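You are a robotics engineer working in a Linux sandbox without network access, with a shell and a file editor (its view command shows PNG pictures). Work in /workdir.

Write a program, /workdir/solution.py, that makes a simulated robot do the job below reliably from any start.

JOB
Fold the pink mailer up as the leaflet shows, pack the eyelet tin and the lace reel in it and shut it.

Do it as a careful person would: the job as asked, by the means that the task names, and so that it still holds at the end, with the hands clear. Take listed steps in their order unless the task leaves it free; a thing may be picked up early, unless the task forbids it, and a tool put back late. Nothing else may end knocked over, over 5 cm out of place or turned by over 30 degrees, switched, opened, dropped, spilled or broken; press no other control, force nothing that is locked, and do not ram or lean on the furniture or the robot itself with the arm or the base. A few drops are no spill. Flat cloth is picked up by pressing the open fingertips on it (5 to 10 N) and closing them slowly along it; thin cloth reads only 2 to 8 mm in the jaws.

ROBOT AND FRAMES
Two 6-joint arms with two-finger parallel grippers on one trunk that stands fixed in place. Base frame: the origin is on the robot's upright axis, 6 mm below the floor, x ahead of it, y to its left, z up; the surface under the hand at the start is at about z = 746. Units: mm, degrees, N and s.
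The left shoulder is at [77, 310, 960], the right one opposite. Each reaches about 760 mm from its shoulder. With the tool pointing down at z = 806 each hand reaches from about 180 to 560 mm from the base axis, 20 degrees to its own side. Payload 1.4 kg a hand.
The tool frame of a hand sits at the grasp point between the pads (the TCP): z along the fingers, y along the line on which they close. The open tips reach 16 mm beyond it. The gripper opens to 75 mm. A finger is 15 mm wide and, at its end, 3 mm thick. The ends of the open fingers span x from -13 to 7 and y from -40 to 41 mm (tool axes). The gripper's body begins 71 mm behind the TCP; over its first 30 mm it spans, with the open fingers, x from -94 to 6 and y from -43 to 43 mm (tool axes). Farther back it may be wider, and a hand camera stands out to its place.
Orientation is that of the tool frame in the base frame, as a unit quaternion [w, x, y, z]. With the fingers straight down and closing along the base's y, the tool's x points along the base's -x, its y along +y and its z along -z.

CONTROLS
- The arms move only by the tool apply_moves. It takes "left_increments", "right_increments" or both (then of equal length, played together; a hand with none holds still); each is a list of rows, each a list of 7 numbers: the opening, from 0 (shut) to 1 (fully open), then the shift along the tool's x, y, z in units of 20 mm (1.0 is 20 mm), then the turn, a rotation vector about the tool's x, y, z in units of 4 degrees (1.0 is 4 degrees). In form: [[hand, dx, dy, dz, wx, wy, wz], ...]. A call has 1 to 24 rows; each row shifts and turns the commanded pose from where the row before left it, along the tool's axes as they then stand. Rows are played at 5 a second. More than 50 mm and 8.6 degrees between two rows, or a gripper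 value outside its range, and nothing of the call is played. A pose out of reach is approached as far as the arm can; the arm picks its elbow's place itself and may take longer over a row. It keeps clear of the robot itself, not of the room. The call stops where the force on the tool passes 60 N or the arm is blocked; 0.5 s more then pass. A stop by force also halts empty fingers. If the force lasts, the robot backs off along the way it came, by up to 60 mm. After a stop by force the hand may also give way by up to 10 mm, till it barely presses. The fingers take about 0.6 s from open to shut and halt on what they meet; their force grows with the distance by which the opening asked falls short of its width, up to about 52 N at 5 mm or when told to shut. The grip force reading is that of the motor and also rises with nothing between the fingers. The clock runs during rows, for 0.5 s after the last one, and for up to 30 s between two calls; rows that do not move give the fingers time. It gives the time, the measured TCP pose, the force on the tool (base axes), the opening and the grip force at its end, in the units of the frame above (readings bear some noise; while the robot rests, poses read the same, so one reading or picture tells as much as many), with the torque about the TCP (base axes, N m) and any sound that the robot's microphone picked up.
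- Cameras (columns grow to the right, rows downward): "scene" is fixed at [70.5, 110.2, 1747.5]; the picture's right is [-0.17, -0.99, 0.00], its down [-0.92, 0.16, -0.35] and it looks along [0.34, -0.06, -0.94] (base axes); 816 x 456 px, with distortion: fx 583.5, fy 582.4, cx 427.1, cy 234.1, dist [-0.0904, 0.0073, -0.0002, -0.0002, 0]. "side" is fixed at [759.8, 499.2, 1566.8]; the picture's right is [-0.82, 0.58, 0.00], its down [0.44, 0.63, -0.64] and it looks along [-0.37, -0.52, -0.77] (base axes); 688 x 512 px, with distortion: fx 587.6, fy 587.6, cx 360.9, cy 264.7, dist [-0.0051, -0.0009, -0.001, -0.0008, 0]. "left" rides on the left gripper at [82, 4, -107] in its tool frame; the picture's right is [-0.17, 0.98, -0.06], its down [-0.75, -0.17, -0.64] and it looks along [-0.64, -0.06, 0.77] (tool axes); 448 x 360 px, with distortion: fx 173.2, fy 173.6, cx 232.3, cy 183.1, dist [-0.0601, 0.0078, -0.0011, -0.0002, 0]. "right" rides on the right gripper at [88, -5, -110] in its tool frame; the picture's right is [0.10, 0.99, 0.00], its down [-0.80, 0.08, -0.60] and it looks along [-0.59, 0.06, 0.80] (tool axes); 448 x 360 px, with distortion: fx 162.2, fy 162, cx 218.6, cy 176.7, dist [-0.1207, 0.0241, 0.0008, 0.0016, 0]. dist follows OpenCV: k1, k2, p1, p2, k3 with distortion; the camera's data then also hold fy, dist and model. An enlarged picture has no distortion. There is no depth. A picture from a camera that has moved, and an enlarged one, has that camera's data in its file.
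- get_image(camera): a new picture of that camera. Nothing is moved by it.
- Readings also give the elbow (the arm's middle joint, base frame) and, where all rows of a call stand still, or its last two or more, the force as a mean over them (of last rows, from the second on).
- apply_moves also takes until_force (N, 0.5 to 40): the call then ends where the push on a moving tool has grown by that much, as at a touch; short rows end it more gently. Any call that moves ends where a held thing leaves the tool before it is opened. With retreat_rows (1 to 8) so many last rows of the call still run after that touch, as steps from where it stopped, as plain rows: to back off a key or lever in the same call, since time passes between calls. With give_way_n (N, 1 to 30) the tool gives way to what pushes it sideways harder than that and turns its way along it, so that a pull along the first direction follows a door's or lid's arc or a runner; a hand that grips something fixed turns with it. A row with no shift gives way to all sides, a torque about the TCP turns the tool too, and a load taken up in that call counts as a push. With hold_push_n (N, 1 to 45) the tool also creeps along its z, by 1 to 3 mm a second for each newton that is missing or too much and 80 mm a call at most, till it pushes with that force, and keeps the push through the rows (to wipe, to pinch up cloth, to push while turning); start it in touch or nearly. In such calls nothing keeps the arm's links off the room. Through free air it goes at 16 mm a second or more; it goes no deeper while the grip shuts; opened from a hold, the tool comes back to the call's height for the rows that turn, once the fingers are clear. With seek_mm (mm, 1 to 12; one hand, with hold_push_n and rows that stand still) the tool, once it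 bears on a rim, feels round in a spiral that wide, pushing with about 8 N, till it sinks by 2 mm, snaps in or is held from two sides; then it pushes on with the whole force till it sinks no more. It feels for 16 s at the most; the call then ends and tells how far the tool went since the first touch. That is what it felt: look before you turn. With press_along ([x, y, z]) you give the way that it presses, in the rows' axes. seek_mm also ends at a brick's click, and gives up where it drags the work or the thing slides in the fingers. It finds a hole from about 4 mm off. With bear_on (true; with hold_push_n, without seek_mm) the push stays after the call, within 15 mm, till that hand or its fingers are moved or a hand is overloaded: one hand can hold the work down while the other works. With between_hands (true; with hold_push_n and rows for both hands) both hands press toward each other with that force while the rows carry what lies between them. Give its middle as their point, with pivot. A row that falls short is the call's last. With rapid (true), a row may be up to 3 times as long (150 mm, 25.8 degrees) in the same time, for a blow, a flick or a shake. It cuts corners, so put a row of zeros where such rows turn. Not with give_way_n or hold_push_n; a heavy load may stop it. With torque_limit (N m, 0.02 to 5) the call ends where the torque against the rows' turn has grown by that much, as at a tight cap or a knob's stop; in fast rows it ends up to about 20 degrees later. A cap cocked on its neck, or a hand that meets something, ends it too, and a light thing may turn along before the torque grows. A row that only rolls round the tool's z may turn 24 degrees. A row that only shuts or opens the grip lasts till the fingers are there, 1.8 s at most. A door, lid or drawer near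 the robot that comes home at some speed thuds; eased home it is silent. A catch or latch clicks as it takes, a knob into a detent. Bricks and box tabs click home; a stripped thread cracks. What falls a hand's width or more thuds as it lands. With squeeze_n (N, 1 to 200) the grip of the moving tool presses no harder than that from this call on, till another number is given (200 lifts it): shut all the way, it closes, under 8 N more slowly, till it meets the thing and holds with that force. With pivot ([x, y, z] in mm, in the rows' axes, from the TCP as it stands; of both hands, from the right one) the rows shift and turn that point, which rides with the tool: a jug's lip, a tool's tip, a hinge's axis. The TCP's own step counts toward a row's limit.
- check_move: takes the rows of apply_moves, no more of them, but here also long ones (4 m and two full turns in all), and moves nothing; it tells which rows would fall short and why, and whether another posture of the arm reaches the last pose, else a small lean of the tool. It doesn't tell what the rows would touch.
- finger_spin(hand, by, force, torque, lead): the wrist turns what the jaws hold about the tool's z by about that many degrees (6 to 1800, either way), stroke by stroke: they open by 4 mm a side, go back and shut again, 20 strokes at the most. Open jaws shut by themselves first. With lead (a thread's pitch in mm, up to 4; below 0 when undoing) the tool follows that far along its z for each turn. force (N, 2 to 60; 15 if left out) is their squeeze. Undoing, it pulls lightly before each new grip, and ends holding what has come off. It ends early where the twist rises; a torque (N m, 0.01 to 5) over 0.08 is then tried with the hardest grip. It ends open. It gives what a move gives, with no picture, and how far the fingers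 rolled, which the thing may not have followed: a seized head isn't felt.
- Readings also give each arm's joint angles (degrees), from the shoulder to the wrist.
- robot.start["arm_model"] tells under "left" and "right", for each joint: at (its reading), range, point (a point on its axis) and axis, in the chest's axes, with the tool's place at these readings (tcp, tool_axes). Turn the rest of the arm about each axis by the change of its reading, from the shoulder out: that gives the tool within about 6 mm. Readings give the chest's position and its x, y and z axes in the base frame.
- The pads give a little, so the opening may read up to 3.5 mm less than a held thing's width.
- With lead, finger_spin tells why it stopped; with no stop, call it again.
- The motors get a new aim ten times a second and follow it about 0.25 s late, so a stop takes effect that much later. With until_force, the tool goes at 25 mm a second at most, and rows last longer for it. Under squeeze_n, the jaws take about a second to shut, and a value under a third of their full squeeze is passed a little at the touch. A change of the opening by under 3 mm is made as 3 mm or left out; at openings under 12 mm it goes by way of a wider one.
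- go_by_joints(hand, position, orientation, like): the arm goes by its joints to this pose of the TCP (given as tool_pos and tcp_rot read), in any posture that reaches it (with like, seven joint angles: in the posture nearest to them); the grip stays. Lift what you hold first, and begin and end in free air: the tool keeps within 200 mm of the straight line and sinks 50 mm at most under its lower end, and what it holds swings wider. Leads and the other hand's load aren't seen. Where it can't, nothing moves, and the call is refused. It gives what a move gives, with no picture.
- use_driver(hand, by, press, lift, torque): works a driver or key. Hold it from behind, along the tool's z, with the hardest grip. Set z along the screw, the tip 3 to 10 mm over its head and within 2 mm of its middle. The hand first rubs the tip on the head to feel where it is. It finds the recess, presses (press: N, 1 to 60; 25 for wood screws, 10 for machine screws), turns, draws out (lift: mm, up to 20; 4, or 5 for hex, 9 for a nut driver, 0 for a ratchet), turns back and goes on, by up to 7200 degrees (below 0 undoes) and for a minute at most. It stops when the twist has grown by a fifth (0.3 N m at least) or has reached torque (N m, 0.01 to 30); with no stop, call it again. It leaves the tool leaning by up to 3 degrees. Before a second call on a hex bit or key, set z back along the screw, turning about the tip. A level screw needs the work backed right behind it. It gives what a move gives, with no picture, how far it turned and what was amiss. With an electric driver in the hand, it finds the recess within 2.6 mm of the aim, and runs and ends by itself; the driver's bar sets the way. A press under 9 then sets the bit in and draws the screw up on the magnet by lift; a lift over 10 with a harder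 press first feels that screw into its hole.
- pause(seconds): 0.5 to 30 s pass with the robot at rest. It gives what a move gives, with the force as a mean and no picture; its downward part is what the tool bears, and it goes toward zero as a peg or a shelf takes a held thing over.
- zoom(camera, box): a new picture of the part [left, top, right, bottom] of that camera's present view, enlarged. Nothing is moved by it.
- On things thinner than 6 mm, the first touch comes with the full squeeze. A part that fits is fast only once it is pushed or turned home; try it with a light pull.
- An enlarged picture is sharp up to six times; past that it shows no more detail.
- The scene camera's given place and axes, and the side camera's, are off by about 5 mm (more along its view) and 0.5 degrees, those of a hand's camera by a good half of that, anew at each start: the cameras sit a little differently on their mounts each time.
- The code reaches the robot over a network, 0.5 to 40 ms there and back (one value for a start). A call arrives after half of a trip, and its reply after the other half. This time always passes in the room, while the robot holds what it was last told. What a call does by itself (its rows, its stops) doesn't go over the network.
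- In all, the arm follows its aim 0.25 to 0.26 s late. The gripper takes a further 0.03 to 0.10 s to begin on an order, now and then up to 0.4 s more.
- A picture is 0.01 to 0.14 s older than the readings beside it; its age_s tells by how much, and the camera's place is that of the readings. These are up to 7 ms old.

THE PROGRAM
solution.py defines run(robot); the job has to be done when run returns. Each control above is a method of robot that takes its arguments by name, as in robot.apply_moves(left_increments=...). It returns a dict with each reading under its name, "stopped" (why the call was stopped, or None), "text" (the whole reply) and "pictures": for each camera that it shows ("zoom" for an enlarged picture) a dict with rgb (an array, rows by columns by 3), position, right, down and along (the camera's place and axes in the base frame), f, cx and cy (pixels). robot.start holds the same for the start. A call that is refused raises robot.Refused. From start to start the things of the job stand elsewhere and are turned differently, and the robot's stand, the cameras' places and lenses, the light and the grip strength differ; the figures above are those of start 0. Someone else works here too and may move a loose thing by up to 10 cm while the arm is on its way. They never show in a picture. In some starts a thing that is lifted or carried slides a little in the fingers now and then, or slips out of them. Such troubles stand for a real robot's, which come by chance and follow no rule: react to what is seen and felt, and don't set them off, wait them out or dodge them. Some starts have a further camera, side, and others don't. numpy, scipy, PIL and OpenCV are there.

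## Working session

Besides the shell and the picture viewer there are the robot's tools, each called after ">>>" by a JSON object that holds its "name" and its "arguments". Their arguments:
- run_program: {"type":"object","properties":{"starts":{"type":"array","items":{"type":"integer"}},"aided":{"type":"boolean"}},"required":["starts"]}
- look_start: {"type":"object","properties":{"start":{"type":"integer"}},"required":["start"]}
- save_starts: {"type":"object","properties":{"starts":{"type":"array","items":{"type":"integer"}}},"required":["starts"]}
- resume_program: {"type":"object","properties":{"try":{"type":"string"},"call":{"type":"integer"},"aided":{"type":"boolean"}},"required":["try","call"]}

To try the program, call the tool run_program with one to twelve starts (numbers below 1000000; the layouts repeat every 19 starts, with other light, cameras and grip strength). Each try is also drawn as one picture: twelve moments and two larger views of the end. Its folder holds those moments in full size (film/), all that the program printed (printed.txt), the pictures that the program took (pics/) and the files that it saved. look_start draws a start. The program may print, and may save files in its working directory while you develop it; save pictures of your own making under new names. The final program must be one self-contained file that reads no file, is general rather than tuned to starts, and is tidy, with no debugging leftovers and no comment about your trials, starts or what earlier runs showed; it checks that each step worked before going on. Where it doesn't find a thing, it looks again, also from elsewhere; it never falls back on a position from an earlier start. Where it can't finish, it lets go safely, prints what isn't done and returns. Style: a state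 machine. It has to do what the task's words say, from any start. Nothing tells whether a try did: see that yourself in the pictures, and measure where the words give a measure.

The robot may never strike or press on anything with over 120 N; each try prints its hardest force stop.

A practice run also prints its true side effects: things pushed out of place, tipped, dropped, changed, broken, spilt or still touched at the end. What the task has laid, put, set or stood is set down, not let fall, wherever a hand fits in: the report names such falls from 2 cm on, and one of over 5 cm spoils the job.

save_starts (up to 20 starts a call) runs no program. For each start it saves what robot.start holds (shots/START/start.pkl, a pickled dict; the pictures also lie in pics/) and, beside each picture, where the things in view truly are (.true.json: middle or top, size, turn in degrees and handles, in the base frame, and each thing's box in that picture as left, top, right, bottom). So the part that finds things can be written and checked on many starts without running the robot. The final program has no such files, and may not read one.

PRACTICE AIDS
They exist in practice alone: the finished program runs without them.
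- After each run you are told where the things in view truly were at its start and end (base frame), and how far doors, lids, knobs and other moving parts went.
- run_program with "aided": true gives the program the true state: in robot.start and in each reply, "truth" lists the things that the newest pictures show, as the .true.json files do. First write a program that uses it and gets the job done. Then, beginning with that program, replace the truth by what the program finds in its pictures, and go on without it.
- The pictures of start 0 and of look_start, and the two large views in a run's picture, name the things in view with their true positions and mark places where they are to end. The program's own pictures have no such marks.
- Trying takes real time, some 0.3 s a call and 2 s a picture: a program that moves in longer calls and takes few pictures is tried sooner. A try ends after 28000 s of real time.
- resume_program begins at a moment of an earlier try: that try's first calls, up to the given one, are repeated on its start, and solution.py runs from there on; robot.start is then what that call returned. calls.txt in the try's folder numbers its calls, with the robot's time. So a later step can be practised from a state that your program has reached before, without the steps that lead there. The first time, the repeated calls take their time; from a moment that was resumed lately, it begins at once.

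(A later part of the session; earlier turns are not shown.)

```bash
cd /workdir && cat src/d_arm.py src/b_card.py
```

```text
# ---------------------------------------------------------------- moving the arms

TIP = vec(0, 0, 16)
NO_FORCE = vec(0, 0, 0)
STIFFNESS = vec(80, 80, 80, 10, 10, 10)
FRICTION = vec(0.23, 0.23, 0.23, 0.42, 0.45, 0.38)
DROOP = vec(0, 0.015, 0.015, 0, 0, 0)
LINK_MASSES = (1.4, 0.9, 0.46, 0.4, 0.7)
CHEST_ROOM = 22


class Trouble(Exception):
    """A step can't go on as planned."""


def reading(reply, hand):
    w, x, y, z = reply[hand + '_tcp_rot']
    return frame(Rotation.from_quat([x, y, z, w]).as_matrix(), reply[hand + '_tool_pos'])


def blend(first, last, share, point=TIP):
    """A pose between two others, with the given point of the tool on a straight line."""
    rotation = first[:3, :3] @ turn(share * turn_of(first[:3, :3].T @ last[:3, :3]))
    return frame(rotation, (1 - share) * apply(first, point) + share * apply(last, point) - rotation @ point)


def rows_between(first, last, millimetres, degrees):
    step = inverse(first) @ last
    return int(np.ceil(max(np.linalg.norm(step[:3, 3]) / millimetres, np.linalg.norm(turn_of(step[:3, :3])) / degrees)))


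def joint_torques(places, axes, point, force):
    return (np.cross(point - places, force) * axes).sum(1) / 1000


def weight_torques(hand, q):
    pose, places, axes = chain(hand, q)
    middles = [*(places[1:4] + places[2:5]) / 2, places[4], apply(pose, (-44, 0, -90))]
    return sum(joint_torques(places, axes, middle, -9.81 * mass * EZ) * (np.arange(6) <= link)
               for link, (middle, mass) in enumerate(zip(middles, LINK_MASSES), 1))


def error_causes(hand, q, lag=np.zeros(6)):
    """What parts the true joint angles from their readings: offset, sag, play under weight, play when driven."""
    weight = weight_torques(hand, q)
    return np.array([np.ones(6), weight, np.tanh(weight / 0.05), np.tanh(lag / 0.1)])


class Arm:
    """One arm, its calibration and the moves that are queued for it."""

    def __init__(self, hand, start):
        self.hand, self.sign = hand, SIGN[hand]
        self.errors, self.stand = np.zeros((4, 6)), np.eye(4)
        self.read = self.commanded = self.aim = self.goal = reading(start, hand)
        self.mount = inverse(self.read) @ camera_pose(start['pictures'][hand])
        self.width = self.grip = min(start[hand + '_gripper_width'], 75)
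        self.q, self.lead = joints_for(hand, self.read)[0], np.zeros(6)
        self.work, self.point, self.force = np.eye(4), TIP, NO_FORCE
        self.queue = []

    def joints(self):
        """The joint readings and the causes of their errors."""
        q = joints_for(self.hand, self.read)[0]
        return q, error_causes(self.hand, q, joints_for(self.hand, self.commanded)[0] - q)

    def pose(self):
        q, causes = self.joints()
        return self.stand @ chain(self.hand, q + (self.errors * causes).sum(0))[0]

    def place(self):
        """Where the tool's working point is, in the frame of the work."""
        return apply(inverse(self.work) @ self.pose(), self.point)

    def lag(self):
        return apply(inverse(self.work) @ self.goal, self.point) - self.place()

    def joints_at(self, pose):
        """Joint angles for a pose, and how far they and their readings stay inside their limits."""
        q, room = joints_for(self.hand, inverse(self.stand) @ pose)
        return q, min(room, *(q - self.errors[0] - JOINT_LOW), *(JOINT_HIGH - q + self.errors[0]))

    def holds(self, least, most):
        return least < self.width < most

    def balls(self, q):
        middles, radii = arm_balls(self.hand, q)
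        return apply(self.stand, middles), radii

    def joints_near(self, pose):
        """Joint angles for a pose; at the end of its reach the hand leans a little toward the shoulder."""
        tip = apply(pose, self.point)
        axis = unit(np.cross(tip - (60, 300 * self.sign, 0), EZ))
        for lean in np.arange(0, 12, 0.5):
            q, room = self.joints_at(about(tip, lean * axis) @ pose)
            if room > 0:
                return q
        raise Trouble(f'the {self.hand} arm does not reach')

    def to(self, place=None, rotation=None, point=None, grip=None, force=NO_FORCE, pace=25, swing=7, rows=1):
        """Queues a straight move of the working point in the frame of the work, pushing with a force at its end."""
        self.point = self.point if point is None else vec(*point)
        self.grip = self.grip if grip is None else grip
        now = inverse(self.work) @ self.goal
        place = apply(now, self.point) if place is None else vec(*place)
        rotation = now[:3, :3] if rotation is None else rotation
        first, last = self.goal, self.work @ frame(rotation, place - rotation @ self.point)
        before, after = self.force, self.work[:3, :3] @ vec(*force)
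        count = max(rows, rows_between(first, last, pace, swing))
        for share in np.arange(1, count + 1) / count:
            self.add(blend(first, last, share, self.point), before + share * (after - before), pace >= 40 and share < 1)

    def by(self, shift, **how):
        self.to(apply(inverse(self.work) @ self.goal, self.point) + shift, **how)

    def read_joints(self, q):
        """What the joints read where they truly have these angles, and the torques of the arm's weight."""
        causes = error_causes(self.hand, q)
        return q - (self.errors * causes).sum(0), causes[1]

    def yielding(self, q, point, force):
        """How far the soft joints give way when a point of the tool pushes with a force."""
        pose, places, axes = chain(self.hand, q)
        return np.degrees(joint_torques(places, axes, apply(pose, point), force) / STIFFNESS)

    def add(self, goal, force, on_the_way):
        """Queues the command under which the arm comes to a pose and pushes there. A mere way may bend round the chest."""
        q, weight = self.read_joints(self.joints_near(goal))
        friction = FRICTION + 0.055 * abs(weight)
        self.lead = np.clip(self.lead + 8 * (q - self.q), -friction, friction)
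        for share in (1, 0.8, 0.6, 0.3, 0):
            aim = q + self.lead + self.yielding(q, self.point, force * (share, share, 1)) - DROOP * weight
            aim = np.clip(aim, JOINT_LOW + 0.5, JOINT_HIGH - 0.5)
            if chest_gap(arm_balls(self.hand, aim)) > CHEST_ROOM:
                self.goal, self.force, self.q = goal, force, q
                self.queue.append((chain(self.hand, aim)[0], self.grip, q))
                return
        if not on_the_way:
            raise Trouble(f'the {self.hand} hand would come too near the chest')
        self.add(frame(origin=(4, 0, 4)) @ goal, force, True)

    def row(self, aim, grip):
        step = inverse(self.commanded) @ aim
        self.commanded = aim
        return [float(np.clip(grip / 75, 0, 1)), *step[:3, 3] / 20, *turn_of(step[:3, :3]) / 4]


class Body:
    """Both arms and the calls that move them."""

    def __init__(self, robot):
        self.robot = robot
        self.arms = {hand: Arm(hand, robot.start) for hand in HANDS}
        self.left, self.right = self.arms.values()
        self.news = ''

    def take(self, reply):
        self.news += reply['text']
        for hand, arm in self.arms.items():
            arm.read, arm.width = reading(reply, hand), reply[hand + '_gripper_width']

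    def pause(self, seconds):
        self.take(self.robot.pause(seconds=seconds))

    def check_apart(self):
        paths = [[arm.balls(2 * q - arm.read_joints(q)[0]) for *_, q in arm.queue or [(arm.q,)]] for arm in self.arms.values()]
        for row in range(max(map(len, paths))):
            if arm_gap(*(path[min(row, len(path) - 1)] for path in paths)) < -4:
                raise Trouble('the arms would meet')

    def play(self, loaded=False, **options):
        """Plays the queued moves of both arms together, and goes on where card slipped or an arm fell a little short."""
        self.check_apart()
        shortfall = 0
        while self.left.queue or self.right.queue:
            moving = [arm for arm in self.arms.values() if arm.queue]
            rows, steps = {arm.hand: [] for arm in moving}, []
            for step in range(max(len(arm.queue) for arm in moving)):
                targets = [(arm, arm.commanded, *arm.queue[min(step, len(arm.queue) - 1)][:2]) for arm in moving]
                count = max(1, *(rows_between(first, last, 45, 8.4) for _, first, last, _ in targets))
                if len(steps) + count > 24:
                    break
                steps += [step] * count
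                for arm, first, last, grip in targets:
                    rows[arm.hand] += [arm.row(blend(first, last, (k + 1) / count), grip) for k in range(count)]
            reply = self.robot.apply_moves(**{hand + '_increments': rows[hand] for hand in rows}, **options)
            self.take(reply)
            short = re.search(r'out of reach.*short by ([\d.]+) mm', reply['text'])
            stop = re.search(r'row (\d+)', reply['stopped'] or short and short[0] or '')
            played = steps[min(int(stop[1]), len(steps)) - 1 if stop else -1] + 1
            for arm in moving:
                arm.aim, arm.queue = arm.queue[:played][-1][0], arm.queue[played:]
            if reply['stopped'] or short:
                options = {}
                for arm in self.arms.values():
                    arm.commanded = arm.read if reply['stopped'] else self.settle(arm)
                    arm.queue = arm.queue or [(arm.aim, arm.grip, arm.q)]
                if reply['stopped'] and (loaded or 'left the tool' not in reply['stopped']):
                    raise Trouble(reply['stopped'])
                shortfall += float(short[1]) + 3 if short else 0
                if shortfall > 40:
                    raise Trouble('an arm falls short of its aim')

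    def settle(self, arm):
        """Makes the pose where a hand is its commanded one, and gives that."""
        pose = arm.read
        x, y, z, w = Rotation.from_matrix(pose[:3, :3]).as_quat()
        try:
            self.take(self.robot.go_by_joints(hand=arm.hand, position=pose[:3, 3].tolist(), orientation=[w, x, y, z]))
        except self.robot.Refused:
            return arm.aim
        return pose

    def forget_moves(self):
        for arm in self.arms.values():
            arm.queue, arm.goal, arm.force, arm.q = [], arm.pose(), NO_FORCE, arm.joints()[0]


def sin(degrees):
    return np.sin(np.radians(degrees))


def cos(degrees):
    return np.cos(np.radians(degrees))


def across(arm, back=0, out=0):
    """The jaws close along y, the camera is toward the robot; the hand leans back and out to its own side."""
    return turn(-arm.sign * out * EX) @ turn(-back * EY) @ DOWN


def along(arm, out=0, back=0):
    """The jaws close along x, the camera is on the outside; the hand leans out to its own side and back."""
    return turn(-back * EY) @ turn(-arm.sign * out * EX) @ turn(-arm.sign * 90 * EZ) @ DOWN


# ---------------------------------------------------------------- the mailer

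# The mailer's frame: the origin in the middle of its base, x toward the lid, y to the left.
CARD = 3.0


def both_sides(half):
    return half + [(x, -y) for x, y in reversed(half)]


def mailer_panels():
    """For each panel its parent, a point of its crease, the way it runs from there, and its flat outline."""
    notch = [(-110.5 + 11 * np.sin(a), 11 * np.cos(a)) for a in np.radians([0, 35, 70])]
    panels = {
        'base': (None, (49, 0), (-1, 0), both_sides([(-49, 78.2), (49, 78.2)])),
        'front': ('base', (-49, 0), (-1, 0), both_sides([(-49, 75), (-110.5, 75)] + notch)),
        'back': ('base', (49, 0), (1, 0), both_sides([(49, 75), (110, 75)])),
        'lid': ('back', (110, 0), (1, 0), both_sides([(110, 67), (205.5, 67)])),
        'flap': ('lid', (205.5, 0), (1, 0),
                 both_sides([(205.5, 62.5), (240, 62.5), (247.8, 61), (254.5, 56.5), (259, 49.8), (260.5, 42)])),
    }
    for side, s in SIGN.items():
        ear = [(52.5, 75), (52.5, 116), (56, 120), (92.5, 120), (107.5, 94.5), (108, 75)]
        wing = [(112, 67), (113.5, 76), (121, 92), (134, 106), (153, 119.5), (181.5, 119.5), (198.5, 67)]
        for name, parent, crease, outline in [
            ('front ear', 'front', 75, [(-x, y) for x, y in ear]),
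            ('back ear', 'back', 75, ear),
            ('wing', 'lid', 67, wing),
            ('outer', 'base', 78.2, [(-50.5, 78.2), (-50.5, 139.2), (50.5, 139.2), (50.5, 78.2)]),
            ('top', side + ' outer', 139.2, [(-46.5, 139.2), (-46.2, 146.2), (46.2, 146.2), (46.5, 139.2)]),
            ('inner', side + ' top', 146.2, [(-46.2, 146.2), (-43.5, 205.5), (43.5, 205.5), (46.2, 146.2)]),
        ]:
            panels[f'{side} {name}'] = (parent, (0, s * crease), (0, s), [(x, s * y) for x, y in outline])
    return {name: (parent, vec(*point, 0), vec(*way, 0), np.array([vec(x, y, 0) for x, y in outline]))
            for name, (parent, point, way, outline) in panels.items()}


PANELS = mailer_panels()


def panel_poses(angles):
    """The motion of each panel from the flat blank at these crease angles."""
    poses = {None: np.eye(4)}
    for name, (parent, point, way, _) in PANELS.items():
        angle = angles.get(name, 0)
        poses[name] = poses[parent] @ about(point, angle * vec(way[1], -way[0], 0)) if angle else poses[parent]
    return poses


def rim_of(outline, step=3):
    """Points along an outline and their outward normals."""
    points, normals = [], []
    following = np.roll(outline, -1, 0)
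    sense = np.sign(np.cross(outline, following)[:, 2].sum())
    for a, b in zip(outline, following):
        for distance in np.arange(2, np.linalg.norm(b - a) - 1.9, step):
            points.append(a + distance * unit(b - a))
            normals.append(sense * np.cross(unit(b - a), EZ))
    return np.array(points), np.array(normals)


SLABS = [np.vstack([outline + CARD / 2 * EZ, outline - CARD / 2 * EZ]) for *_, outline in PANELS.values()]
```

```bash
cd /workdir && cat src/z_run.py; cat tools/sum.py
```

```text
# ---------------------------------------------------------------- the state machine

# What a state does, how to tell that it is done, the creases that it moves, how often it is tried,
# for how many states from this one on the mailer's place is chosen, and whether the work can go on without it.
State = namedtuple('State', 'act done moves tries plans optional', defaults=((), 4, 1, False))


def at_least(**least):
    return lambda job: all(job.angles[name] >= angle for name, angle in least.items())


def either(*tests):
    return lambda job: any(test(job) for test in tests)


def side_states(hand):
    """The states that fold one side of the mailer, with the hand of that side."""
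    def by_hand(act):
        return lambda job: act(job, job.body.arms[hand])

    def folded(panel, angle, or_else):
        return either(at_least(**{f'{hand} {panel}': angle}), or_else), [f'{hand} {panel}']

    def creased(job):
        return job.angles[wall[1]] + job.angles[wall[2]] >= (25 if job.angles[wall[0]] >= 35 else 75)

    wall = [f'{hand} {panel}' for panel in ('outer', 'top', 'inner')]
    locked = at_least(**{wall[0]: 82})
    return {
        'back ear': State(by_hand(fold_back_ear), *folded('back ear', 75, at_least(back=20)), 6, 3),
        'front ear': State(by_hand(fold_front_ear), *folded('front ear', 62, creased)),
        'outer wall': State(by_hand(lift_side_wall), either(creased, locked), wall),
        'inner wall': State(by_hand(lock_side_wall), locked, wall + ['back'], 5),
        'tab': State(by_hand(press_tab_home), lambda job: hand in job.clicked, ['back'], 1, optional=True),
        'wing': State(by_hand(fold_wing), *folded('wing', 84, at_least(flap=25))),
    }


def packing(name):
    return State(lambda job: pack(job, name), lambda job: name in job.packed, tries=7, plans=0)


SHUT = at_least(lid=74, flap=72)
LEFT, RIGHT = side_states('left'), side_states('right')
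STATES = {
    'find the blank': State(survey, lambda job: job.mailer is not None, plans=0),
    'make out how the mailer lies': State(lambda job: job.body.pause(2), lambda job: job.match > GOOD_MATCH,
                                          ['base', 'front', 'back', 'lid', 'left outer', 'right outer'], 3, 0),
    'fold a first ear': State(fold_first_ear, either(LEFT['back ear'].done, RIGHT['back ear'].done),
                              ['left back ear', 'right back ear'], 8),
    'fold the left back ear': LEFT['back ear'],
    'fold the right back ear': RIGHT['back ear'],
    'set the base down': State(set_base_down, lambda job: job.angles['base'] < 10, ['base'], 6, 0),
    'raise the back wall': State(raise_back_wall, either(at_least(back=30), at_least(front=65)), ['back'], 6),
    'lift the front wall': State(raise_front_wall, at_least(front=30), ['base', 'front', 'back']),
    'steady the back wall': State(raise_back_wall, either(at_least(back=43), at_least(front=65)), ['back'], 1, optional=True),
    'stand the front wall up': State(fold_front_wall, at_least(front=74), ['front'], plans=9),
    'fold the right front ear': RIGHT['front ear'],
    'fold the left front ear': LEFT['front ear'],
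    'raise the left outer wall': LEFT['outer wall'],
    'lock the left inner wall': LEFT['inner wall'],
    'press the left tab home': LEFT['tab'],
    'raise the right outer wall': RIGHT['outer wall'],
    'lock the right inner wall': RIGHT['inner wall'],
    'press the right tab home': RIGHT['tab']._replace(tries=2),
    'press the left tab again': LEFT['tab']._replace(tries=2),
    'pack the eyelet tin': packing('eyelet tin'),
    'pack the lace reel': packing('lace reel'),
    'fold the left wing': LEFT['wing'],
    'fold the right wing': RIGHT['wing'],
    'stand the lid up': State(open_lid, either(lambda job: job.angles['lid'] < 34, SHUT), ['lid', 'flap'], 6),
    'crease the tuck flap': State(crease_flap, at_least(flap=33), ['flap']),
    'shut the lid': State(tuck_flap, SHUT, ['lid', 'flap'], 5),
    'press the lid home': State(press_lid_home, at_least(lid=90), ['lid'], 1, optional=True),
}


def states_left(job):
    return [name for name, state in STATES.items()
            if not (state.done(job) or state.optional and job.tries[name] >= state.tries)]


def unless_done(state):
    return lambda job: state.done(job) or state.act(job)


def preparations(job, state):
    """The names and acts of what has to come before a state: finding things, moving them aside, shifting the mailer."""
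    if job.mailer is not None and not all(job.things.values()):
        yield 'look for the things', seek_things
    if not state.plans:
        return
    coming = [STATES[name] for name in states_left(job)[:1 if job.failures else state.plans]]
    rehearsal = Rehearsal(job, *(unless_done(later) for later in coming for _ in range(2) if later.plans))
    spot, back = job.mailer, inverse(job.mailer)
    if handles(job) and (margin := rehearsal.margin()) < 4 + 3 * job.failures:
        better, better_margin = best_spot(job, rehearsal)
        spot = better if better_margin > margin + 3 else spot
    card = job.card()
    low = card[card[:, 2] < job.table.height + THING_HEIGHT + 6]
    zone = np.vstack([apply(spot @ back, rehearsal.low_points()), *(apply(pose @ back, low) for pose in way_to(job, spot, 8))])
    for name, thing in job.loose_things().items():
        behind_lid = job.angles['back'] < 60 and abs(thing.place[1] - HOME[1]) < 170
        if behind_lid or np.linalg.norm((zone - thing.place)[:, :2], axis=1).min() < THING_RADIUS[name] + 4:
            yield f'move the {name} aside', lambda job, name=name: set_aside(job, name, np.vstack([zone, low]))
    if spot is not job.mailer:
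        yield 'shift the mailer', lambda job: shift_mailer(job, spot)
    if job.angles['back'] < 8 and np.linalg.norm(job.mailer[:3, 3] - job.calibrated_at) > 70:
        yield 'calibrate anew', lambda job: calibrate(job, job.mailer)


def let_go(job):
    """Sets a held thing down and draws the open hands back and up, last the one that holds the mailer."""
    body, mishaps = job.body, contextlib.suppress(Trouble, job.robot.Refused)
    arms = sorted(body.arms.values(), key=lambda arm: (arm.holds(0.8, 5), -arm.force[2]))
    if job.held:
        with mishaps:
            body.forget_moves()
            put_back(job)
    for arm in arms:
        for _ in range(3):
            with mishaps:
                body.forget_moves()
                arm.to(point=TIP, grip=74 if arm.holds(5, 76) else 30, rows=4)
                with mishaps:
                    arm.by(-50 * arm.goal[:3, 2] @ arm.work[:3, :3], pace=10)
                with mishaps:
                    arm.by((0, 25 * arm.sign, 70))
                body.play(squeeze_n=200)
                break


def perform(job, name, act, moves):
    """Carries an act out and looks at what came of it."""
    try:
        act(job)
        job.look(moves)
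    except (Trouble, job.robot.Refused) as trouble:
        print(f'{name}: {trouble}')
        let_go(job)
        if job.mailer is not None:
            with contextlib.suppress(Trouble, job.robot.Refused):
                job.look(moves)


def work(job):
    """The machine's state is always the first one that the cameras don't show as done."""
    tries = job.tries
    while (left := states_left(job)) and tries[name := left[0]] < STATES[name].tries:
        state, job.failures = STATES[name], tries[name]
        for step, act in preparations(job, state):
            if tries[name, tries[name], step] < 3:
                tries[name, tries[name], step] += 1
                perform(job, step, act, ())
                break
        else:
            perform(job, name, state.act, state.moves)
            tries[name] += 1
    if left:
        print('Not done: ' + ', '.join(left))
    else:
        print('The mailer is folded, packed and shut.', *(f'Its {hand} tab gave no click.' for hand in set(HANDS) - job.clicked))


def run(robot):
    work(Job(robot))
"""compact summary. args: run-prefix [from] [to]"""
import sys,re,glob
lo,hi=(int(a) for a in (sys.argv[2:]+['0','9999'][len(sys.argv)-2:]))
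for d in sorted(glob.glob('/workdir/runs/%s%s/'%(sys.argv[1],'' if 'start' in sys.argv[1] else '*'))):
    print('##',d.split('/')[-2],open(d+'printed.txt').read().strip()[-260:]); out=[]
    for blk in open(d+'log.txt').read().split('MARK ')[1:]:
        L=blk.split('\n'); n=int(L[0].split()[0])
        if not lo<=n<=hi: continue
        t=re.sub(r' t=\d+','',L[0])
        for l in L[1:]:
            if l.startswith('TROUBLE'): t+=' in '+'>'.join(re.findall(r"\('(\w+)',",l)[1:])
            elif l.startswith('  see'):
                l=re.sub(r'see \d+','=>',l)
                if 'TRUE' in l:
                    a,b=l.split(' TRUE'); b=re.sub(r' [lr][fb]e=(8[89]|90)\b','',b); l=a+(' TRUE' if '=' in b else '')+b
                t+=re.sub(r'POSE \[ *-?[0-2]\. +-?[0-2]\. +-?\d\.\] -?[01] ','',l)
            elif l.startswith('  thing'): t+=re.sub(r'thing \d+','',l) if 'err' in l or 'LOST' in l or n==0 else ''
            elif l.startswith('  TEXT'): t+=' '+re.sub(r'TEXT \d+','',l)[:70]
            elif l.startswith('  choose'): t+=re.sub(r'choose \w+','|',l)
            elif re.match(r'[a-z ]+: ',l): t+=' !!'+l.split(':',1)[1][:90]
        for a,b in ((r' +',' '),(' the ',' '),(r'\.( |\])',r'\1'),(' m=10',''),(r' \ds\b',''),("'",''),('left','L'),('right','R'),(', ',','),(r'\[ ','['),(' wall',''),(' mailer',''),('look for things','seek'),(' =>',''),('heard: ','')): t=re.sub(a,b,t)
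        out.append(t.strip())
    print('; '.join(out))
```

```bash
cd /workdir && python3 tools/sum.py 091 | cut -c1-2500
```

```text
## 091_start12 
0 find blank (350,-56,-44) reel 0.91 [307 -287] 2 tin 0.75 [600 67] 1 err [-0 -4]; 58 move eyelet tin aside | L h1 l30 w39 a0 to [620 160] 3 m=9 (350,-56,-44); 69 fold a first ear | ((R,(40,65),25,0),0) (351,-56,-44) lbe=1 rbe=101 | (350,-30,0); 99 shift | (R,0) (350,-32,-0); 108 fold L back ear (350,-31,-1) lbe=105; 137 raise back (350,-31,-1) back=24 flap=12; 149 raise back (350,-31,-1) back=38; 161 lift front (355,-31,1) base=-2 front=43 back=38; 173 steady back (354,-31,1) back=43 | (410,-30,0); 185 shift | (R,0) (408,-32,0) TRUE lw=0; 193 stand front up (408,-32,1) front=84; 205 fold R front ear (406,-31,1) front=84 rfe=103; 245 fold L front ear [stopped in row 5 (L hand): held thing L tool; c (399,-4,3) base=36 front=80 back=35 lfe=94 ro=12 TRUE lfe=102 POSE [8 1 31] -0 tilt 39; 284 set base down (394,-4,2) base=-2 rfe=87; 291 raise L outer (396,-12,2) flap=4 lo=48 lt=51 li=6; 327 lock L inner
## 091_start17 
0 find blank (391,84,-5) reel 0.92 [494 -199] 0 tin 0.82 [589 230] -6; 58 move lace reel aside | R h10 l30 w53 a0 to [500 -290] 9 (391,84,-5) reel 0.94 [500 -290] 1 err [1 -3]; 69 fold a first ear | ((L,(40,65),0,0),0) (391,84,-5) lbe=106 rbe=4 | (370,-50,0); 98 shift | (L,15) (369,-48,-0) lbe=94; 106 calibrate anew !! L camera does not find blank where it lay in calibrate_arm (369,-48,-0); 138 calibrate anew !! L camera does not find blank where it lay in calibrate_arm (369,-48,-0); 170 calibrate anew (369,-48,-0) TRUE lfe=0; 225 fold R back ear (369,-48,-0) rbe=105 TRUE lfe=0; 253 raise back (370,-49,-0) back=21 rbe=93; 264 raise back (369,-50,-1) back=39; 275 lift front (380,-47,-0) base=-0 front=48 back=40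; 286 steady back (380,-47,-1) back=44 tin LOST; 297 seek (380,-48,-0) | (410,-50,0); 304 shift | (R,0) (405,-53,0); 312 stand front up (405,-53,0) front=85 lfe=-6 rfe=-4 TRUE lfe=-12; 323 fold R front ear (403,-53,1) rfe=103 TRUE lfe=-12; 361 fold L front ear (402,-54,0) lfe=103; 401 raise L outer (406,-62,-1) lo=49 lt=57 li=8; 435 lock L inner
## 091_start2 
0 find blank (386,-140,-7) reel 0.94 [432 -339] 2 tin 0.87 [523 45] 59; 58 move lace reel aside | R h-8 l30 w47 a0 to [500 -340] 7 (386,-139,-7); 69 move eyelet tin aside | R h60 l30 w39 a0 to [610 -300] 1 (386,-139,-7); 80 fold a first ear | ((R,(40,65),0,0),0) (385,-139,-7) lbe=3 rbe=106 | (340,-50,5); 109 shift | (R,0) (341,-55,5) rbe=94; 117 calibrate anew (340,-54,5); 172 fold L back ear (340,-54,5) lbe=105; 201 raise back (339,-55,4) back=23; 212 raise back (339,-57,3) back=38; 224 lift front (349,-54,4) base=-1 front=47 back=39; 236 steady back (348,-56,3) back=41 | (410,-70,0); 247 shift | (R,0) (409,-72,-0); 255 stand front up (409,-73,0) front=87 lfe=-12 rfe=-10; 266 fold R front ear (407,-70,0) rfe=103; 306 fold L front ear (405,-71,1) lfe=98; 346 raise L outer (404,-76,-0) lo=49 lt=63 li=4; 382 lock L inner
## 091_start4 
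0 find blank (435,-17,9) reel 0.92 [616 -181] -1 tin 0.75 [683 291] 60; 58 move lace reel aside | R h9 l30 w50 a0 to [510 -280] 8 !! R fingers missed lace reel in pick_up (435,-17,9); 70 fold a first ear | ((L,(40,65),0,0),60) m=9 (377,-26,7) lbe=3 rbe=0; 85 fold a first ear | ((L,(40,65),0,0),0) m=7 (377,-26,7) lbe=106 rbe=-2 | (360,-50,-5); 114 shift | (L,15) (362,-50,-5) lbe=94; 122 calibrate anew (362,-49,-5); 177 fold R back ear (363,-50,-5) rbe=105; 206 raise back (363,-50,-5) back=20 flap=-12 rbe=97; 218 raise back (364,-52,-5) back=38; 230 lift front (375,-51,-4) base=2 front=43 back=39; 241 steady back (375,-52,-5) back=42 | (400,-30,0); 253 shift | (L,15) (403,-31,1); 261 stand front up (403,-32,2) front=85; 273 fold R front ear (402,-30,1) front=85 rfe=99; 311 fold L front ear (403,-31,1) lfe=104; 351 raise L outer (401,-37,1) lo=49 lt=41 li=18 | (390,-30,-5); 387 shift | (R,None) (392,-31,-5); 396 lock L inner
## 091_start7 
0 find blank (281,-71,-38) rfe=-16 reel 0.95 [244 -330] 2 tin 0.80 [477 159] 124; 56 fold a first ear | ((R,(40,65),0,-10),0) m=7 (282,-71,-38) lbe=-2 rbe=104 | (320,-30,15) m=-2; 86 move eyelet tin aside | L h-56 l30 w42 a0 to [530 170] 7 m=9 (281,-71,-38) | (320,-30,15) m=-2; 97 shift | (R,0) (321,-32,15) rfe=2 rbe=94 | (320,-30,15) m=-2; 106 fold L back ear (321,-32,14) lbe=105 | (320,-30,15) m=-1; 135 raise back (321,-34,13) back=22 flap=8; 146 raise back (321,-34,13) back=38 | (310,-10,10); 157 shift | (L,0) (308,-10,10) lbe=93; 165 lift front [stops so far: 1,"stopped in row 21 (R hand): arm was bl !! stopped in row 21 (R hand): arm was blocked (arm near robots body); comm in [stops so far: 1] [stops so far: 1] [stops so far: 1] (302,-11,11) base=40 front=-1 back=40 POSE [11 -1 31] -0 tilt 39; 175 set base down [stops so far: 1] [stops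 so far: 1] (303,-14,11) base=0; 181 lift front [stops so far: 1] [stops so far: 1] ["R hand out of reach,approached as far as arm can: row 19 [stops so far: 1] [stops so far: 1] ["R hand out of reach,approached as far as arm can: row 3 [stops so far: 1] [stops so far: 1] ["R hand out of reach,approached as far as arm can: row 1 [stops so far: 1] [stops so far: 1] ["R hand out of reach,approached as far as arm can: row 2 [stops so far: 1] [stops so far: 1] ["R hand out of reach,approached as far as arm can: row 1 [stops so far: 1] [stops so far: 1] !! an arm falls short of its aim in [stops so far: 2,"stopped in row 2 (R hand): arm was blo [stops so far: 3,"stopped in row 6 (R hand): arm was blo [stops so far: 3] [stops so far: 3] [stops so far: 3] (297,-21,14) base=40 front=-3 back=40 POSE [10 -0 31] -0 tilt 38; 207 set base down [stops so far: 3] [stops so far: 3] [stops so far: 3] !! R hand would come too near chest in bend_back_wall>swing_back_wall [stops so far: 3] [stops so far: 3] [stops so far: 3] (298,-21,14) base=0; 217 lift front [stops so far: 3] [stops so far: 3] [stops so far: 3] [stops so far: 3] [stops so far: 3] [stops so far: 3] [stops so far: 3] [stops so far: 3] (311,-16,14) base=-0 front=45 back=42 | (390,-30,0); 229 shift | (R,0) [stops so far: 3] [stops so far: 3] [stops so far: 3] [stops so far: 3] (388,-31,0); 237 steady back [stops so far: 3] [stops so far: 3] [stops so far: 3] [stops so far: 3] [stops so far: 3] [stops so far: 3] [stops so far: 3] (387,-33,-2) back=43 | (430,-30,0) m=7; 248 shift | (L,15) [stops so far: 3] [stops so far: 3] [stops so far: 3] [stops so far: 3] (430,-33,0); 256 
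```

```bash
cd /workdir && cat dbg/dbg.py; cat src/g_job.py
```

```text
# ======== debugging wrapper ========
import pickle, time, traceback, sys
np.set_printoptions(precision=1,suppress=True,linewidth=200)
_print=print
def print(*a,**k):
    with open('log.txt','a') as f: _print(*a,file=f,**k)
TRUE={'pink mailer '+k.replace('wing','lid wing').replace('outer','outer wall').replace('inner','inner wall').replace('top','wall top').replace('flap','tuck flap')+(' wall' if k in('front','back') else ''):k for k in PANELS}
def short(a,lim=1.5): return ' '.join(('%s=%.1f' if k in CFG.get('exact',()) else '%s=%.0f')%(''.join(w[0] for w in k.split()) if ' ' in k else k,a[k]) for k in PANELS if k in a and abs(a[k])>lim)
class Count:
    def __init__(s,robot): s.robot=robot; s.start=robot.start; s.n=0; s.Refused=robot.Refused; s.T={}; s.new={}; s.t=0; s.W=None; s.note(robot.start); s.trace=(); s.side=None
    def note(s,r):
        s.t=r.get('t',s.t)
        for t in r.get('truth',[]):
            if 'now' in t or 'now' not in s.T.get(t['name'],{}): s.T[t['name']]=s.new[t['name']]=t
        ex=[l for l in r.get('text','').split('\n') if l and not l.startswith(('t:','left_','right_','chest')) and 'joints allow' not in l]
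        if ex and s.n and 'pictures' not in r or ex and not r.get('pictures'): print('  TEXT',s.n,[e[:150] for e in ex])
    def __getattr__(s,k):
        f=getattr(s.robot,k)
        def g(**kw): s.n+=1; r=f(**kw); s.note(r); return r
        return g
    def angles(s,new=False): return {k:t['now'] for n,t in (s.new if new else s.T).items() if (k:=TRUE.get(n)) and 'now' in t}
    def pose(s,name='pink mailer'):
        m=s.T[name]; return (np.eye(4) if s.W is None else s.W)@frame(turn(EZ*(m['yaw']+90*(name=='pink mailer'))),m['centre'])
def side_zoom(job,half=150,p=(20,0,50)):
    R=job.robot; box=apply(job.mailer,vec(*p)+half*np.array([(1,0,0),(-1,0,0),(0,1,0),(0,-1,0),(0,0,1),(0,0,-1)]))
    if R.side is None: job.scene(box)
    else: R.zoom(camera='side',box=R.side.box_round(box))
def peek(job,cams=('left','right'),tag=''):
    R=job.robot
    if cams: R.new={}
    for c in cams:
        if c=='side': side_zoom(job,*CFG.get('zoom',()))
        else: R.get_image(camera=c)
    if 'pink mailer' in R.T:
        d=inverse(job.mailer)@R.pose(); print('     ==',tag,R.n,d[:3,3].round(),'%.0f'%turn_of(d[:3,:3])[2],R.T['pink mailer']['tilt'] or '',short(R.angles(True)))
_play=Body.play
def play(s,**o):
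    f=traceback.extract_stack()[-2]; k=CFG.get('fine',{}).get(f.name)
    while k and max(len(a.queue) for a in s.arms.values())>k:
        keep={h:(a.queue[k:],a.goal,a.force) for h,a in s.arms.items()}
        for a in s.arms.values(): a.queue=a.queue[:k]
        _play(s,**o); o={}; print('  fine',*['%s %s w%.0f'%(h[0],a.place().round(),a.width) for h,a in s.arms.items()],end=''); peek(JOB,['side'])
        for h,a in s.arms.items(): a.queue=keep[h][0]
    mv=[a for a in s.arms.values() if a.queue]; _play(s,**o)
    if s.robot.trace and mv:
        f=traceback.extract_stack()[-2]
        if f.name=='look': return
        fm=lambda v,k='%.0f':','.join(k%x for x in v)
        print(f.name[:8],*['%s %s off %s F %s w%.0f |'%(a.hand[0],fm(a.place()+a.lag()),fm(-a.lag()),fm(a.force@a.work[:3,:3],'%.1f'),a.width) for a in mv],end='')
        peek(JOB,[mv[0].hand if c=='own' else OTHER[mv[0].hand] if c=='other' else c for c in s.robot.trace])
Body.play=play
_vinit=View.__init__
VIEWS=[]
def vinit(s,picture,pose): _vinit(s,picture,pose); s.picture=picture; VIEWS.append(s); del VIEWS[:-3]
View.__init__=vinit
def pack_view(v): return dict(v.picture,rgb=cv2.imencode('.png',v.picture['rgb'])[1],pose=v.pose)
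def slim(v): return v and dict(v.picture,rgb=v.picture['rgb'].shape,pose=v.pose)
def fat(d): return d and View(dict(d,rgb=np.zeros(d['rgb'],'u1')),d['pose'])
_see=Job.see_mailer
def see(job,moved,*arms):
    R=job.robot; R.new={}
    if R.T or CFG.get('sides'): side_zoom(job,130)
    VIEWS.clear(); pose,ang,match,above=_see(job,moved,*arms); views=VIEWS[:]; aided='pink mailer' in R.T
    pickle.dump(dict(views=[pack_view(v) for v in views],moved=moved,angles=dict(job.angles),seen=job.seen,mailer=job.mailer,true=R.angles(True) if aided else ang,pose=R.pose() if aided else pose,T=R.T,W=R.W,things={k:t and tuple(t) for k,t in job.things.items()}),open('look_%03d.pkl'%R.n,'wb'))
    txt='  see %d (%.0f,%.0f,%.0f) %s'%(R.n,*pose[:2,3],turn_of(pose[:3,:3])[2],short({k:a for k,a in ang.items() if k in moved or abs(a-job.angles[k])>6},-1))
    if aided:
        d=inverse(pose)@R.pose(); bad={k:a for k,a in R.angles(True).items() if abs(a-ang[k])>6 and k.split()[-1] not in('top','inner')}
        if bad: txt+=' TRUE '+short(bad,-1)
        if np.hypot(*d[:2,3])>2.6 or abs(d[1,0])>.03 or R.T['pink mailer']['tilt']: txt+=' POSE %s %.0f tilt %s'%(d[:3,3].round(),turn_of(d[:3,:3])[2],R.T['pink mailer']['tilt'])
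    print(txt+' MATCH %.2f'%match*int(match<.8 and len(arms)>1)); return pose,ang,match,above
Job.see_mailer=see
_find=find_thing
def tell(R,name,t): print('  thing',R.n,name[-4:],*(['%.2f'%t.match,t.place[:2].round(),'%.0f'%t.yaw,*(['err',e.round()] if name in R.T and np.hypot(*(e:=(t.place-R.pose(name)[:3,3])[:2]))>3 else [])] if t else ['LOST']))
def find_thing(view,table,name,*near):
    t=_find(view,table,name,*near)
    if near and near[1]<100: tell(JOB.robot,name,t)
    return t
_look=Job.look
def look(job,*a):
    _look(job,*a); R=job.robot; old=R.__dict__.get('things',{})
    for name,t in job.things.items():
        if name not in old or bool(t)!=bool(old[name]) or t and np.linalg.norm(t.place-old[name].place)>5: tell(R,name,t)
    R.things=dict(job.things)
Job.look=look
_choose=choose
def choose(options,cost,margin):
    t=time.process_time(); o,m=_choose(options,cost,margin); f=traceback.extract_stack()[-2].name
    if any(g.name=='preparations' for g in traceback.extract_stack()) and f!='best_spot': return o,m
    print('  choose',f,'(%.0f,%.0f,%.0f)'%(*o[:2,3],turn_of(o[:3,:3])[2]) if f=='best_spot' else '%s h%.0f l%.0f w%.0f a%.0f'%o if isinstance(o,Grasp) else '%s h%.0f l%.0f w%.0f a%.0f'%o[0]+' to %s %.0f'%(o[1][:2],o[3]) if f=='set_aside' else getattr(o,'hand',o),'m=%.0f %.0fs'%(m,time.process_time()-t)); return o,m
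def mark(job,name):
    R=job.robot; T=job.table
    d=dict(job={k:v for k,v in job.__dict__.items() if k not in('robot','body','left','right','overview','table','things')},things={k:t and tuple(t) for k,t in job.things.items()},table=T and (T.height,*(cv2.imencode('.png',m.astype('u1'))[1] for m in (T.clutter,T.from_edge<0))),overview=slim(job.overview),side=slim(R.side),arms={h:a.__dict__ for h,a in job.body.arms.items()},R=dict(n=R.n,T=R.T,W=R.W),name=name)
    pickle.dump(d,open('mark_%03d.pkl'%R.n,'wb')); print('MARK',R.n,name,'t=%.0f'%R.t)
def restore(d,R):
    job=Job.__new__(Job); job.clicked={h for h in HANDS if d['job']['angles'][h+' outer']>80}; job.tries=Counter(); job.failures=0; job.held=None; job.match=1; job.seen=dict(d['job']['angles']); job.__dict__.update(d['job']); job.robot=R; R.__dict__.update(d['R']); job.overview=fat(d['overview']); R.side=fat(d['side'])
    job.things={k:t and Thing(*t) for k,t in d['things'].items()}; T=job.table=Table.__new__(Table); T.height=d['table'][0]; T.clutter,off=(cv2.imdecode(m,0) for m in d['table'][1:]); T.from_clutter,T.from_edge=distance_from(T.clutter),distance_from(off)
    b=job.body=Body.__new__(Body); b.robot=R; b.news=''; b.arms={h:Arm.__new__(Arm) for h in HANDS}
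    for h in HANDS: b.arms[h].__dict__.update(d['arms'][h])
    job.left,job.right=b.left,b.right=b.arms.values(); return job
class Stop(BaseException): pass
def hit(name,keys): return any(k in name for k in keys)
_perform=perform
def perform(job,name,*a):
    R=job.robot; mark(job,name)
    if hit(name,CFG.get('stop',())): raise Stop
    R.trace=CFG.get('cams',('own',)) if hit(name,CFG.get('trace',())) else ()
    _perform(job,name,*a)
    if hit(name,CFG.get('once',())): mark(job,'end'); raise Stop
_let_go=let_go
def let_go(job):
    print('TROUBLE',job.left.width,job.right.width,[(f.name,f.line[:70]) for f in traceback.extract_tb(sys.exc_info()[2])[1:] if f.name not in('to','add','by','play','<lambda>')]); _let_go(job)
_set=Job.set_mailer
def set_mailer(job,pose):
    R=job.robot; first=job.mailer is None; _set(job,pose)
    if first and 'pink mailer' in R.T: R.W=None; R.W=job.mailer@inverse(R.pose()); print('W',R.W[:3,3],pose[:3,3],'%.0f'%turn_of(pose[:3,:3])[2])
Job.set_mailer=set_mailer
def run(robot):
    global JOB
    R=Count(robot)
    if RESUME:
        job=restore(min(map(pickle.loads,RESUME),key=lambda d:sum(abs(d['arms'][h]['read']-reading(robot.start,h)).sum() for h in HANDS)),R)
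    else:
        job=Job(R); p=robot.start['pictures'].get('side'); R.side=p and View(p,camera_pose(p))
    if RESUME and CFG.get('fresh',1): job.tries=Counter()
    JOB=job; job.angles.update(CFG.get('angles',{}))
    try: work(job); mark(job,'end'); _print('left:',states_left(job)[:1],short(R.angles()))
    except Stop: pass
_fit=fit_arm
def fit_arm(*a):
    m=_fit(*a); print('fit',a[0].hand,m[1],m[0][0][0]); return m


# ---------------------------------------------------------------- what the job knows

BLANK_BOX = np.array([(x, y, 0) for x in (-135, 285) for y in (-230, 230)], float)
BLANK_DOTS = np.argwhere(BLANK_PANELS[::24, ::24]) * 24
DOT_PANELS = np.r_[CUT_PANELS[::3], BLANK_PANELS[tuple(BLANK_DOTS.T)] - 1]
DOT_POINTS = np.vstack([CUT_POINTS[::3], BLANK_PLAN.xy[tuple(BLANK_DOTS.T)] @ np.eye(2, 3)])
GOOD_MATCH, FAIR_MATCH = 0.65, 0.5


class Job:
    """The robot, and what it knows of the mailer, the table and the things to pack."""

    def __init__(self, robot):
        self.robot, self.body = robot, Body(robot)
        self.left, self.right = self.body.left, self.body.right
        self.scene_fix = np.eye(4)
        self.overview = self.mailer = self.table = self.calibrated_at = self.held = None
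        self.angles, self.seen = dict.fromkeys(PANELS, 0.0), dict.fromkeys(PANELS, 0.0)
        self.things = dict.fromkeys(MARKINGS)
        self.packed, self.moved_aside, self.clicked = {}, set(), set()
        self.tries, self.failures, self.match = Counter(), 0, 1

    def other(self, arm):
        return self.body.arms[OTHER[arm.hand]]

    def set_mailer(self, pose):
        self.mailer = self.left.work = self.right.work = pose

    def card(self):
        """Points all over the mailer as it stands."""
        return on_panels(placed_panels(self.mailer, self.angles)[DOT_PANELS], DOT_POINTS)

    def loose_things(self):
        return {name: thing for name, thing in self.things.items() if thing and name not in self.packed}

    def scene(self, points=None):
        """A new view of the scene camera, enlarged round the points if some are given."""
        if points is None:
            picture = self.robot.get_image(camera='scene')['pictures']['scene']
        else:
            picture = self.robot.zoom(camera='scene', box=self.overview.box_round(points))['pictures']['zoom']
        return View(picture, self.scene_fix @ camera_pose(picture))

    def hand_view(self, arm):
        return View(self.robot.get_image(camera=arm.hand)['pictures'][arm.hand], arm.pose() @ arm.mount)

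    def stand_back(self, *arms):
        """Queues the way to where a hand is clear of the mailer and its camera watches it."""
        x, y, z = self.mailer[:3, 3]
        for arm in arms:
            arm.work = frame(origin=(np.clip(x, 300, 400), np.clip(y, -80, 80), z))
            arm.to((30, 230 * arm.sign, 130), across(arm, 0, 50), TIP, pace=40, swing=8)
            arm.work = self.mailer

    def see_mailer(self, moved, *arms):
        """Gives the mailer's pose, its crease angles and their match by new views, and the one from above."""
        above = self.scene(apply(self.mailer, np.vstack([BLANK_BOX, (50, 0, 230)])))
        evidence = [Evidence(view, self.mailer[:3, 3], view is above) for view in (above, *map(self.hand_view, arms))]
        pose, angles = fit_mailer(evidence, self.mailer, [self.angles, self.seen], moved)
        return pose, angles, np.mean([view.fill(placed_panels(pose, angles)) for view in evidence]), above

    def glance(self, crease, holder):
        """Looks where the mailer has got to while a hand holds it by this panel."""
        pose, angles, *_ = self.see_mailer([crease], self.other(holder))
        if np.linalg.norm(pose[:3, 3] - self.mailer[:3, 3]) < 20:
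            self.set_mailer(pose)
            self.angles[crease] = angles[crease]

    def look(self, moved=()):
        """Takes the hands clear and looks at the mailer and the things. A thing that is hidden keeps its place."""
        self.stand_back(self.left, self.right)
        self.body.play()
        pose, self.seen, self.match, above = self.see_mailer(moved, self.left, self.right)
        self.angles = dict(self.seen)
        self.set_mailer(pose)
        for name, thing in self.loose_things().items():
            if not self.spot(name, above, thing.place, 170) and self.in_sight(above, thing.place):
                self.things[name] = None

    def in_sight(self, view, place):
        """Tells whether a view shows a thing at this place, with no hand and no lid before it."""
        lid = self.card()[self.card()[:, 2] > self.table.height + 70]
        balls = [(lid, np.full(len(lid), -20))] + [arm.balls(arm.joints()[0]) for arm in (self.left, self.right)]
        ray = unit(view.pose[:3, 3] - place)
        return (view.holds(view.pixels(place + oval(45, 45)[0])).all()
                and all((np.linalg.norm(np.cross(middles - place, ray), axis=1) > radii + 40).all() for middles, radii in balls))

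    def spot(self, name, view, *near):
        """Looks for a thing in a view, and notes where it is. Tells whether it was found."""
        thing = find_thing(view, self.table, name, *near)
        expected = near and np.linalg.norm(thing.place - near[0]) < 15
        if thing.match < (FAIR_MATCH if expected else GOOD_MATCH) or near and not self.in_sight(view, thing.place):
            return False
        self.things[name] = thing
        x, y, _ = apply(inverse(self.mailer), thing.place)
        if abs(x) < 35 and abs(y) < 55 and min(self.angles[hand + ' outer'] for hand in HANDS) > 80:
            self.packed[name] = y
        return True


def sight_blank(job, rough):
    """The flat blank's pose as the scene camera sees it."""
    view = job.scene(apply(rough, BLANK_BOX))
    told, view.pose = view.pose, inverse(rough) @ view.pose
    if not sight_flat_blank(view, (16, 8, 5, 3, 2)):
        raise Trouble('the flat mailer is not where it was seen')
    return told @ inverse(view.pose)


def calibrate(job, rough):
    """Calibrates the scene camera and both arms on the flat blank."""
    park(job.body, job.left, job.right)
    seen = sight_blank(job, rough)
    blank = frame(turn(turn_of(seen[:3, :3]) * EZ), (*seen[:2, 3], (rough if job.table else seen)[2, 3]))
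    fix = blank @ inverse(seen)
    job.scene_fix, job.overview.pose = fix @ job.scene_fix, fix @ job.overview.pose
    for arm in (job.left, job.right):
        model = calibrate_arm(job.body, arm, blank)
        if abs(apply(sight_blank(job, blank), BLANK_BOX) - apply(blank, BLANK_BOX))[:, :2].max() > 3:
            raise Trouble('the flat mailer was moved')
        arm.errors, arm.stand, arm.mount = model
        job.body.forget_moves()
    job.calibrated_at = blank[:3, 3]
    return blank


def survey(job):
    """Finds the flat blank, calibrates on it, and maps the table."""
    park(job.body, job.left, job.right)
    job.overview = job.scene()
    rough, score = find_flat_blank(job.overview, vec(400, 0), TABLE_HEIGHT)
    if score < 12:
        raise Trouble('the flat mailer is not in sight')
    blank = calibrate(job, rough)
    job.overview = job.scene()
    job.table = Table(job.overview, blank)
    job.set_mailer(blank)
    for name in job.things:
        if job.spot(name, job.overview):
            job.table.free(job.things[name].place)


def seek_things(job):
    """Looks for missing things with the arms out of the way, then enlarged, then from the hands."""
    def views():
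        park(job.body, job.left, job.right)
        yield job.scene()
        for x, y in itertools.product((330, 580), (0, 280, -280)):
            if job.overview.holds(job.overview.pixels((x, y, job.table.height))):
                yield job.scene(vec(x, y, job.table.height) + 180 * vec((1, 1, 0), (1, -1, 0), (-1, 1, 0), (-1, -1, 0)))
        for arm in (job.left, job.right):
            for x, y in ((300, 400), (430, 380), (430, 230)):
                arm.to((x, y * arm.sign, job.table.height + 130), DOWN, TIP, 74, pace=40)
                job.body.play()
                yield job.hand_view(arm)

    for view in views():
        if all([job.things[name] or job.spot(name, view) for name in job.things]):
            return
```

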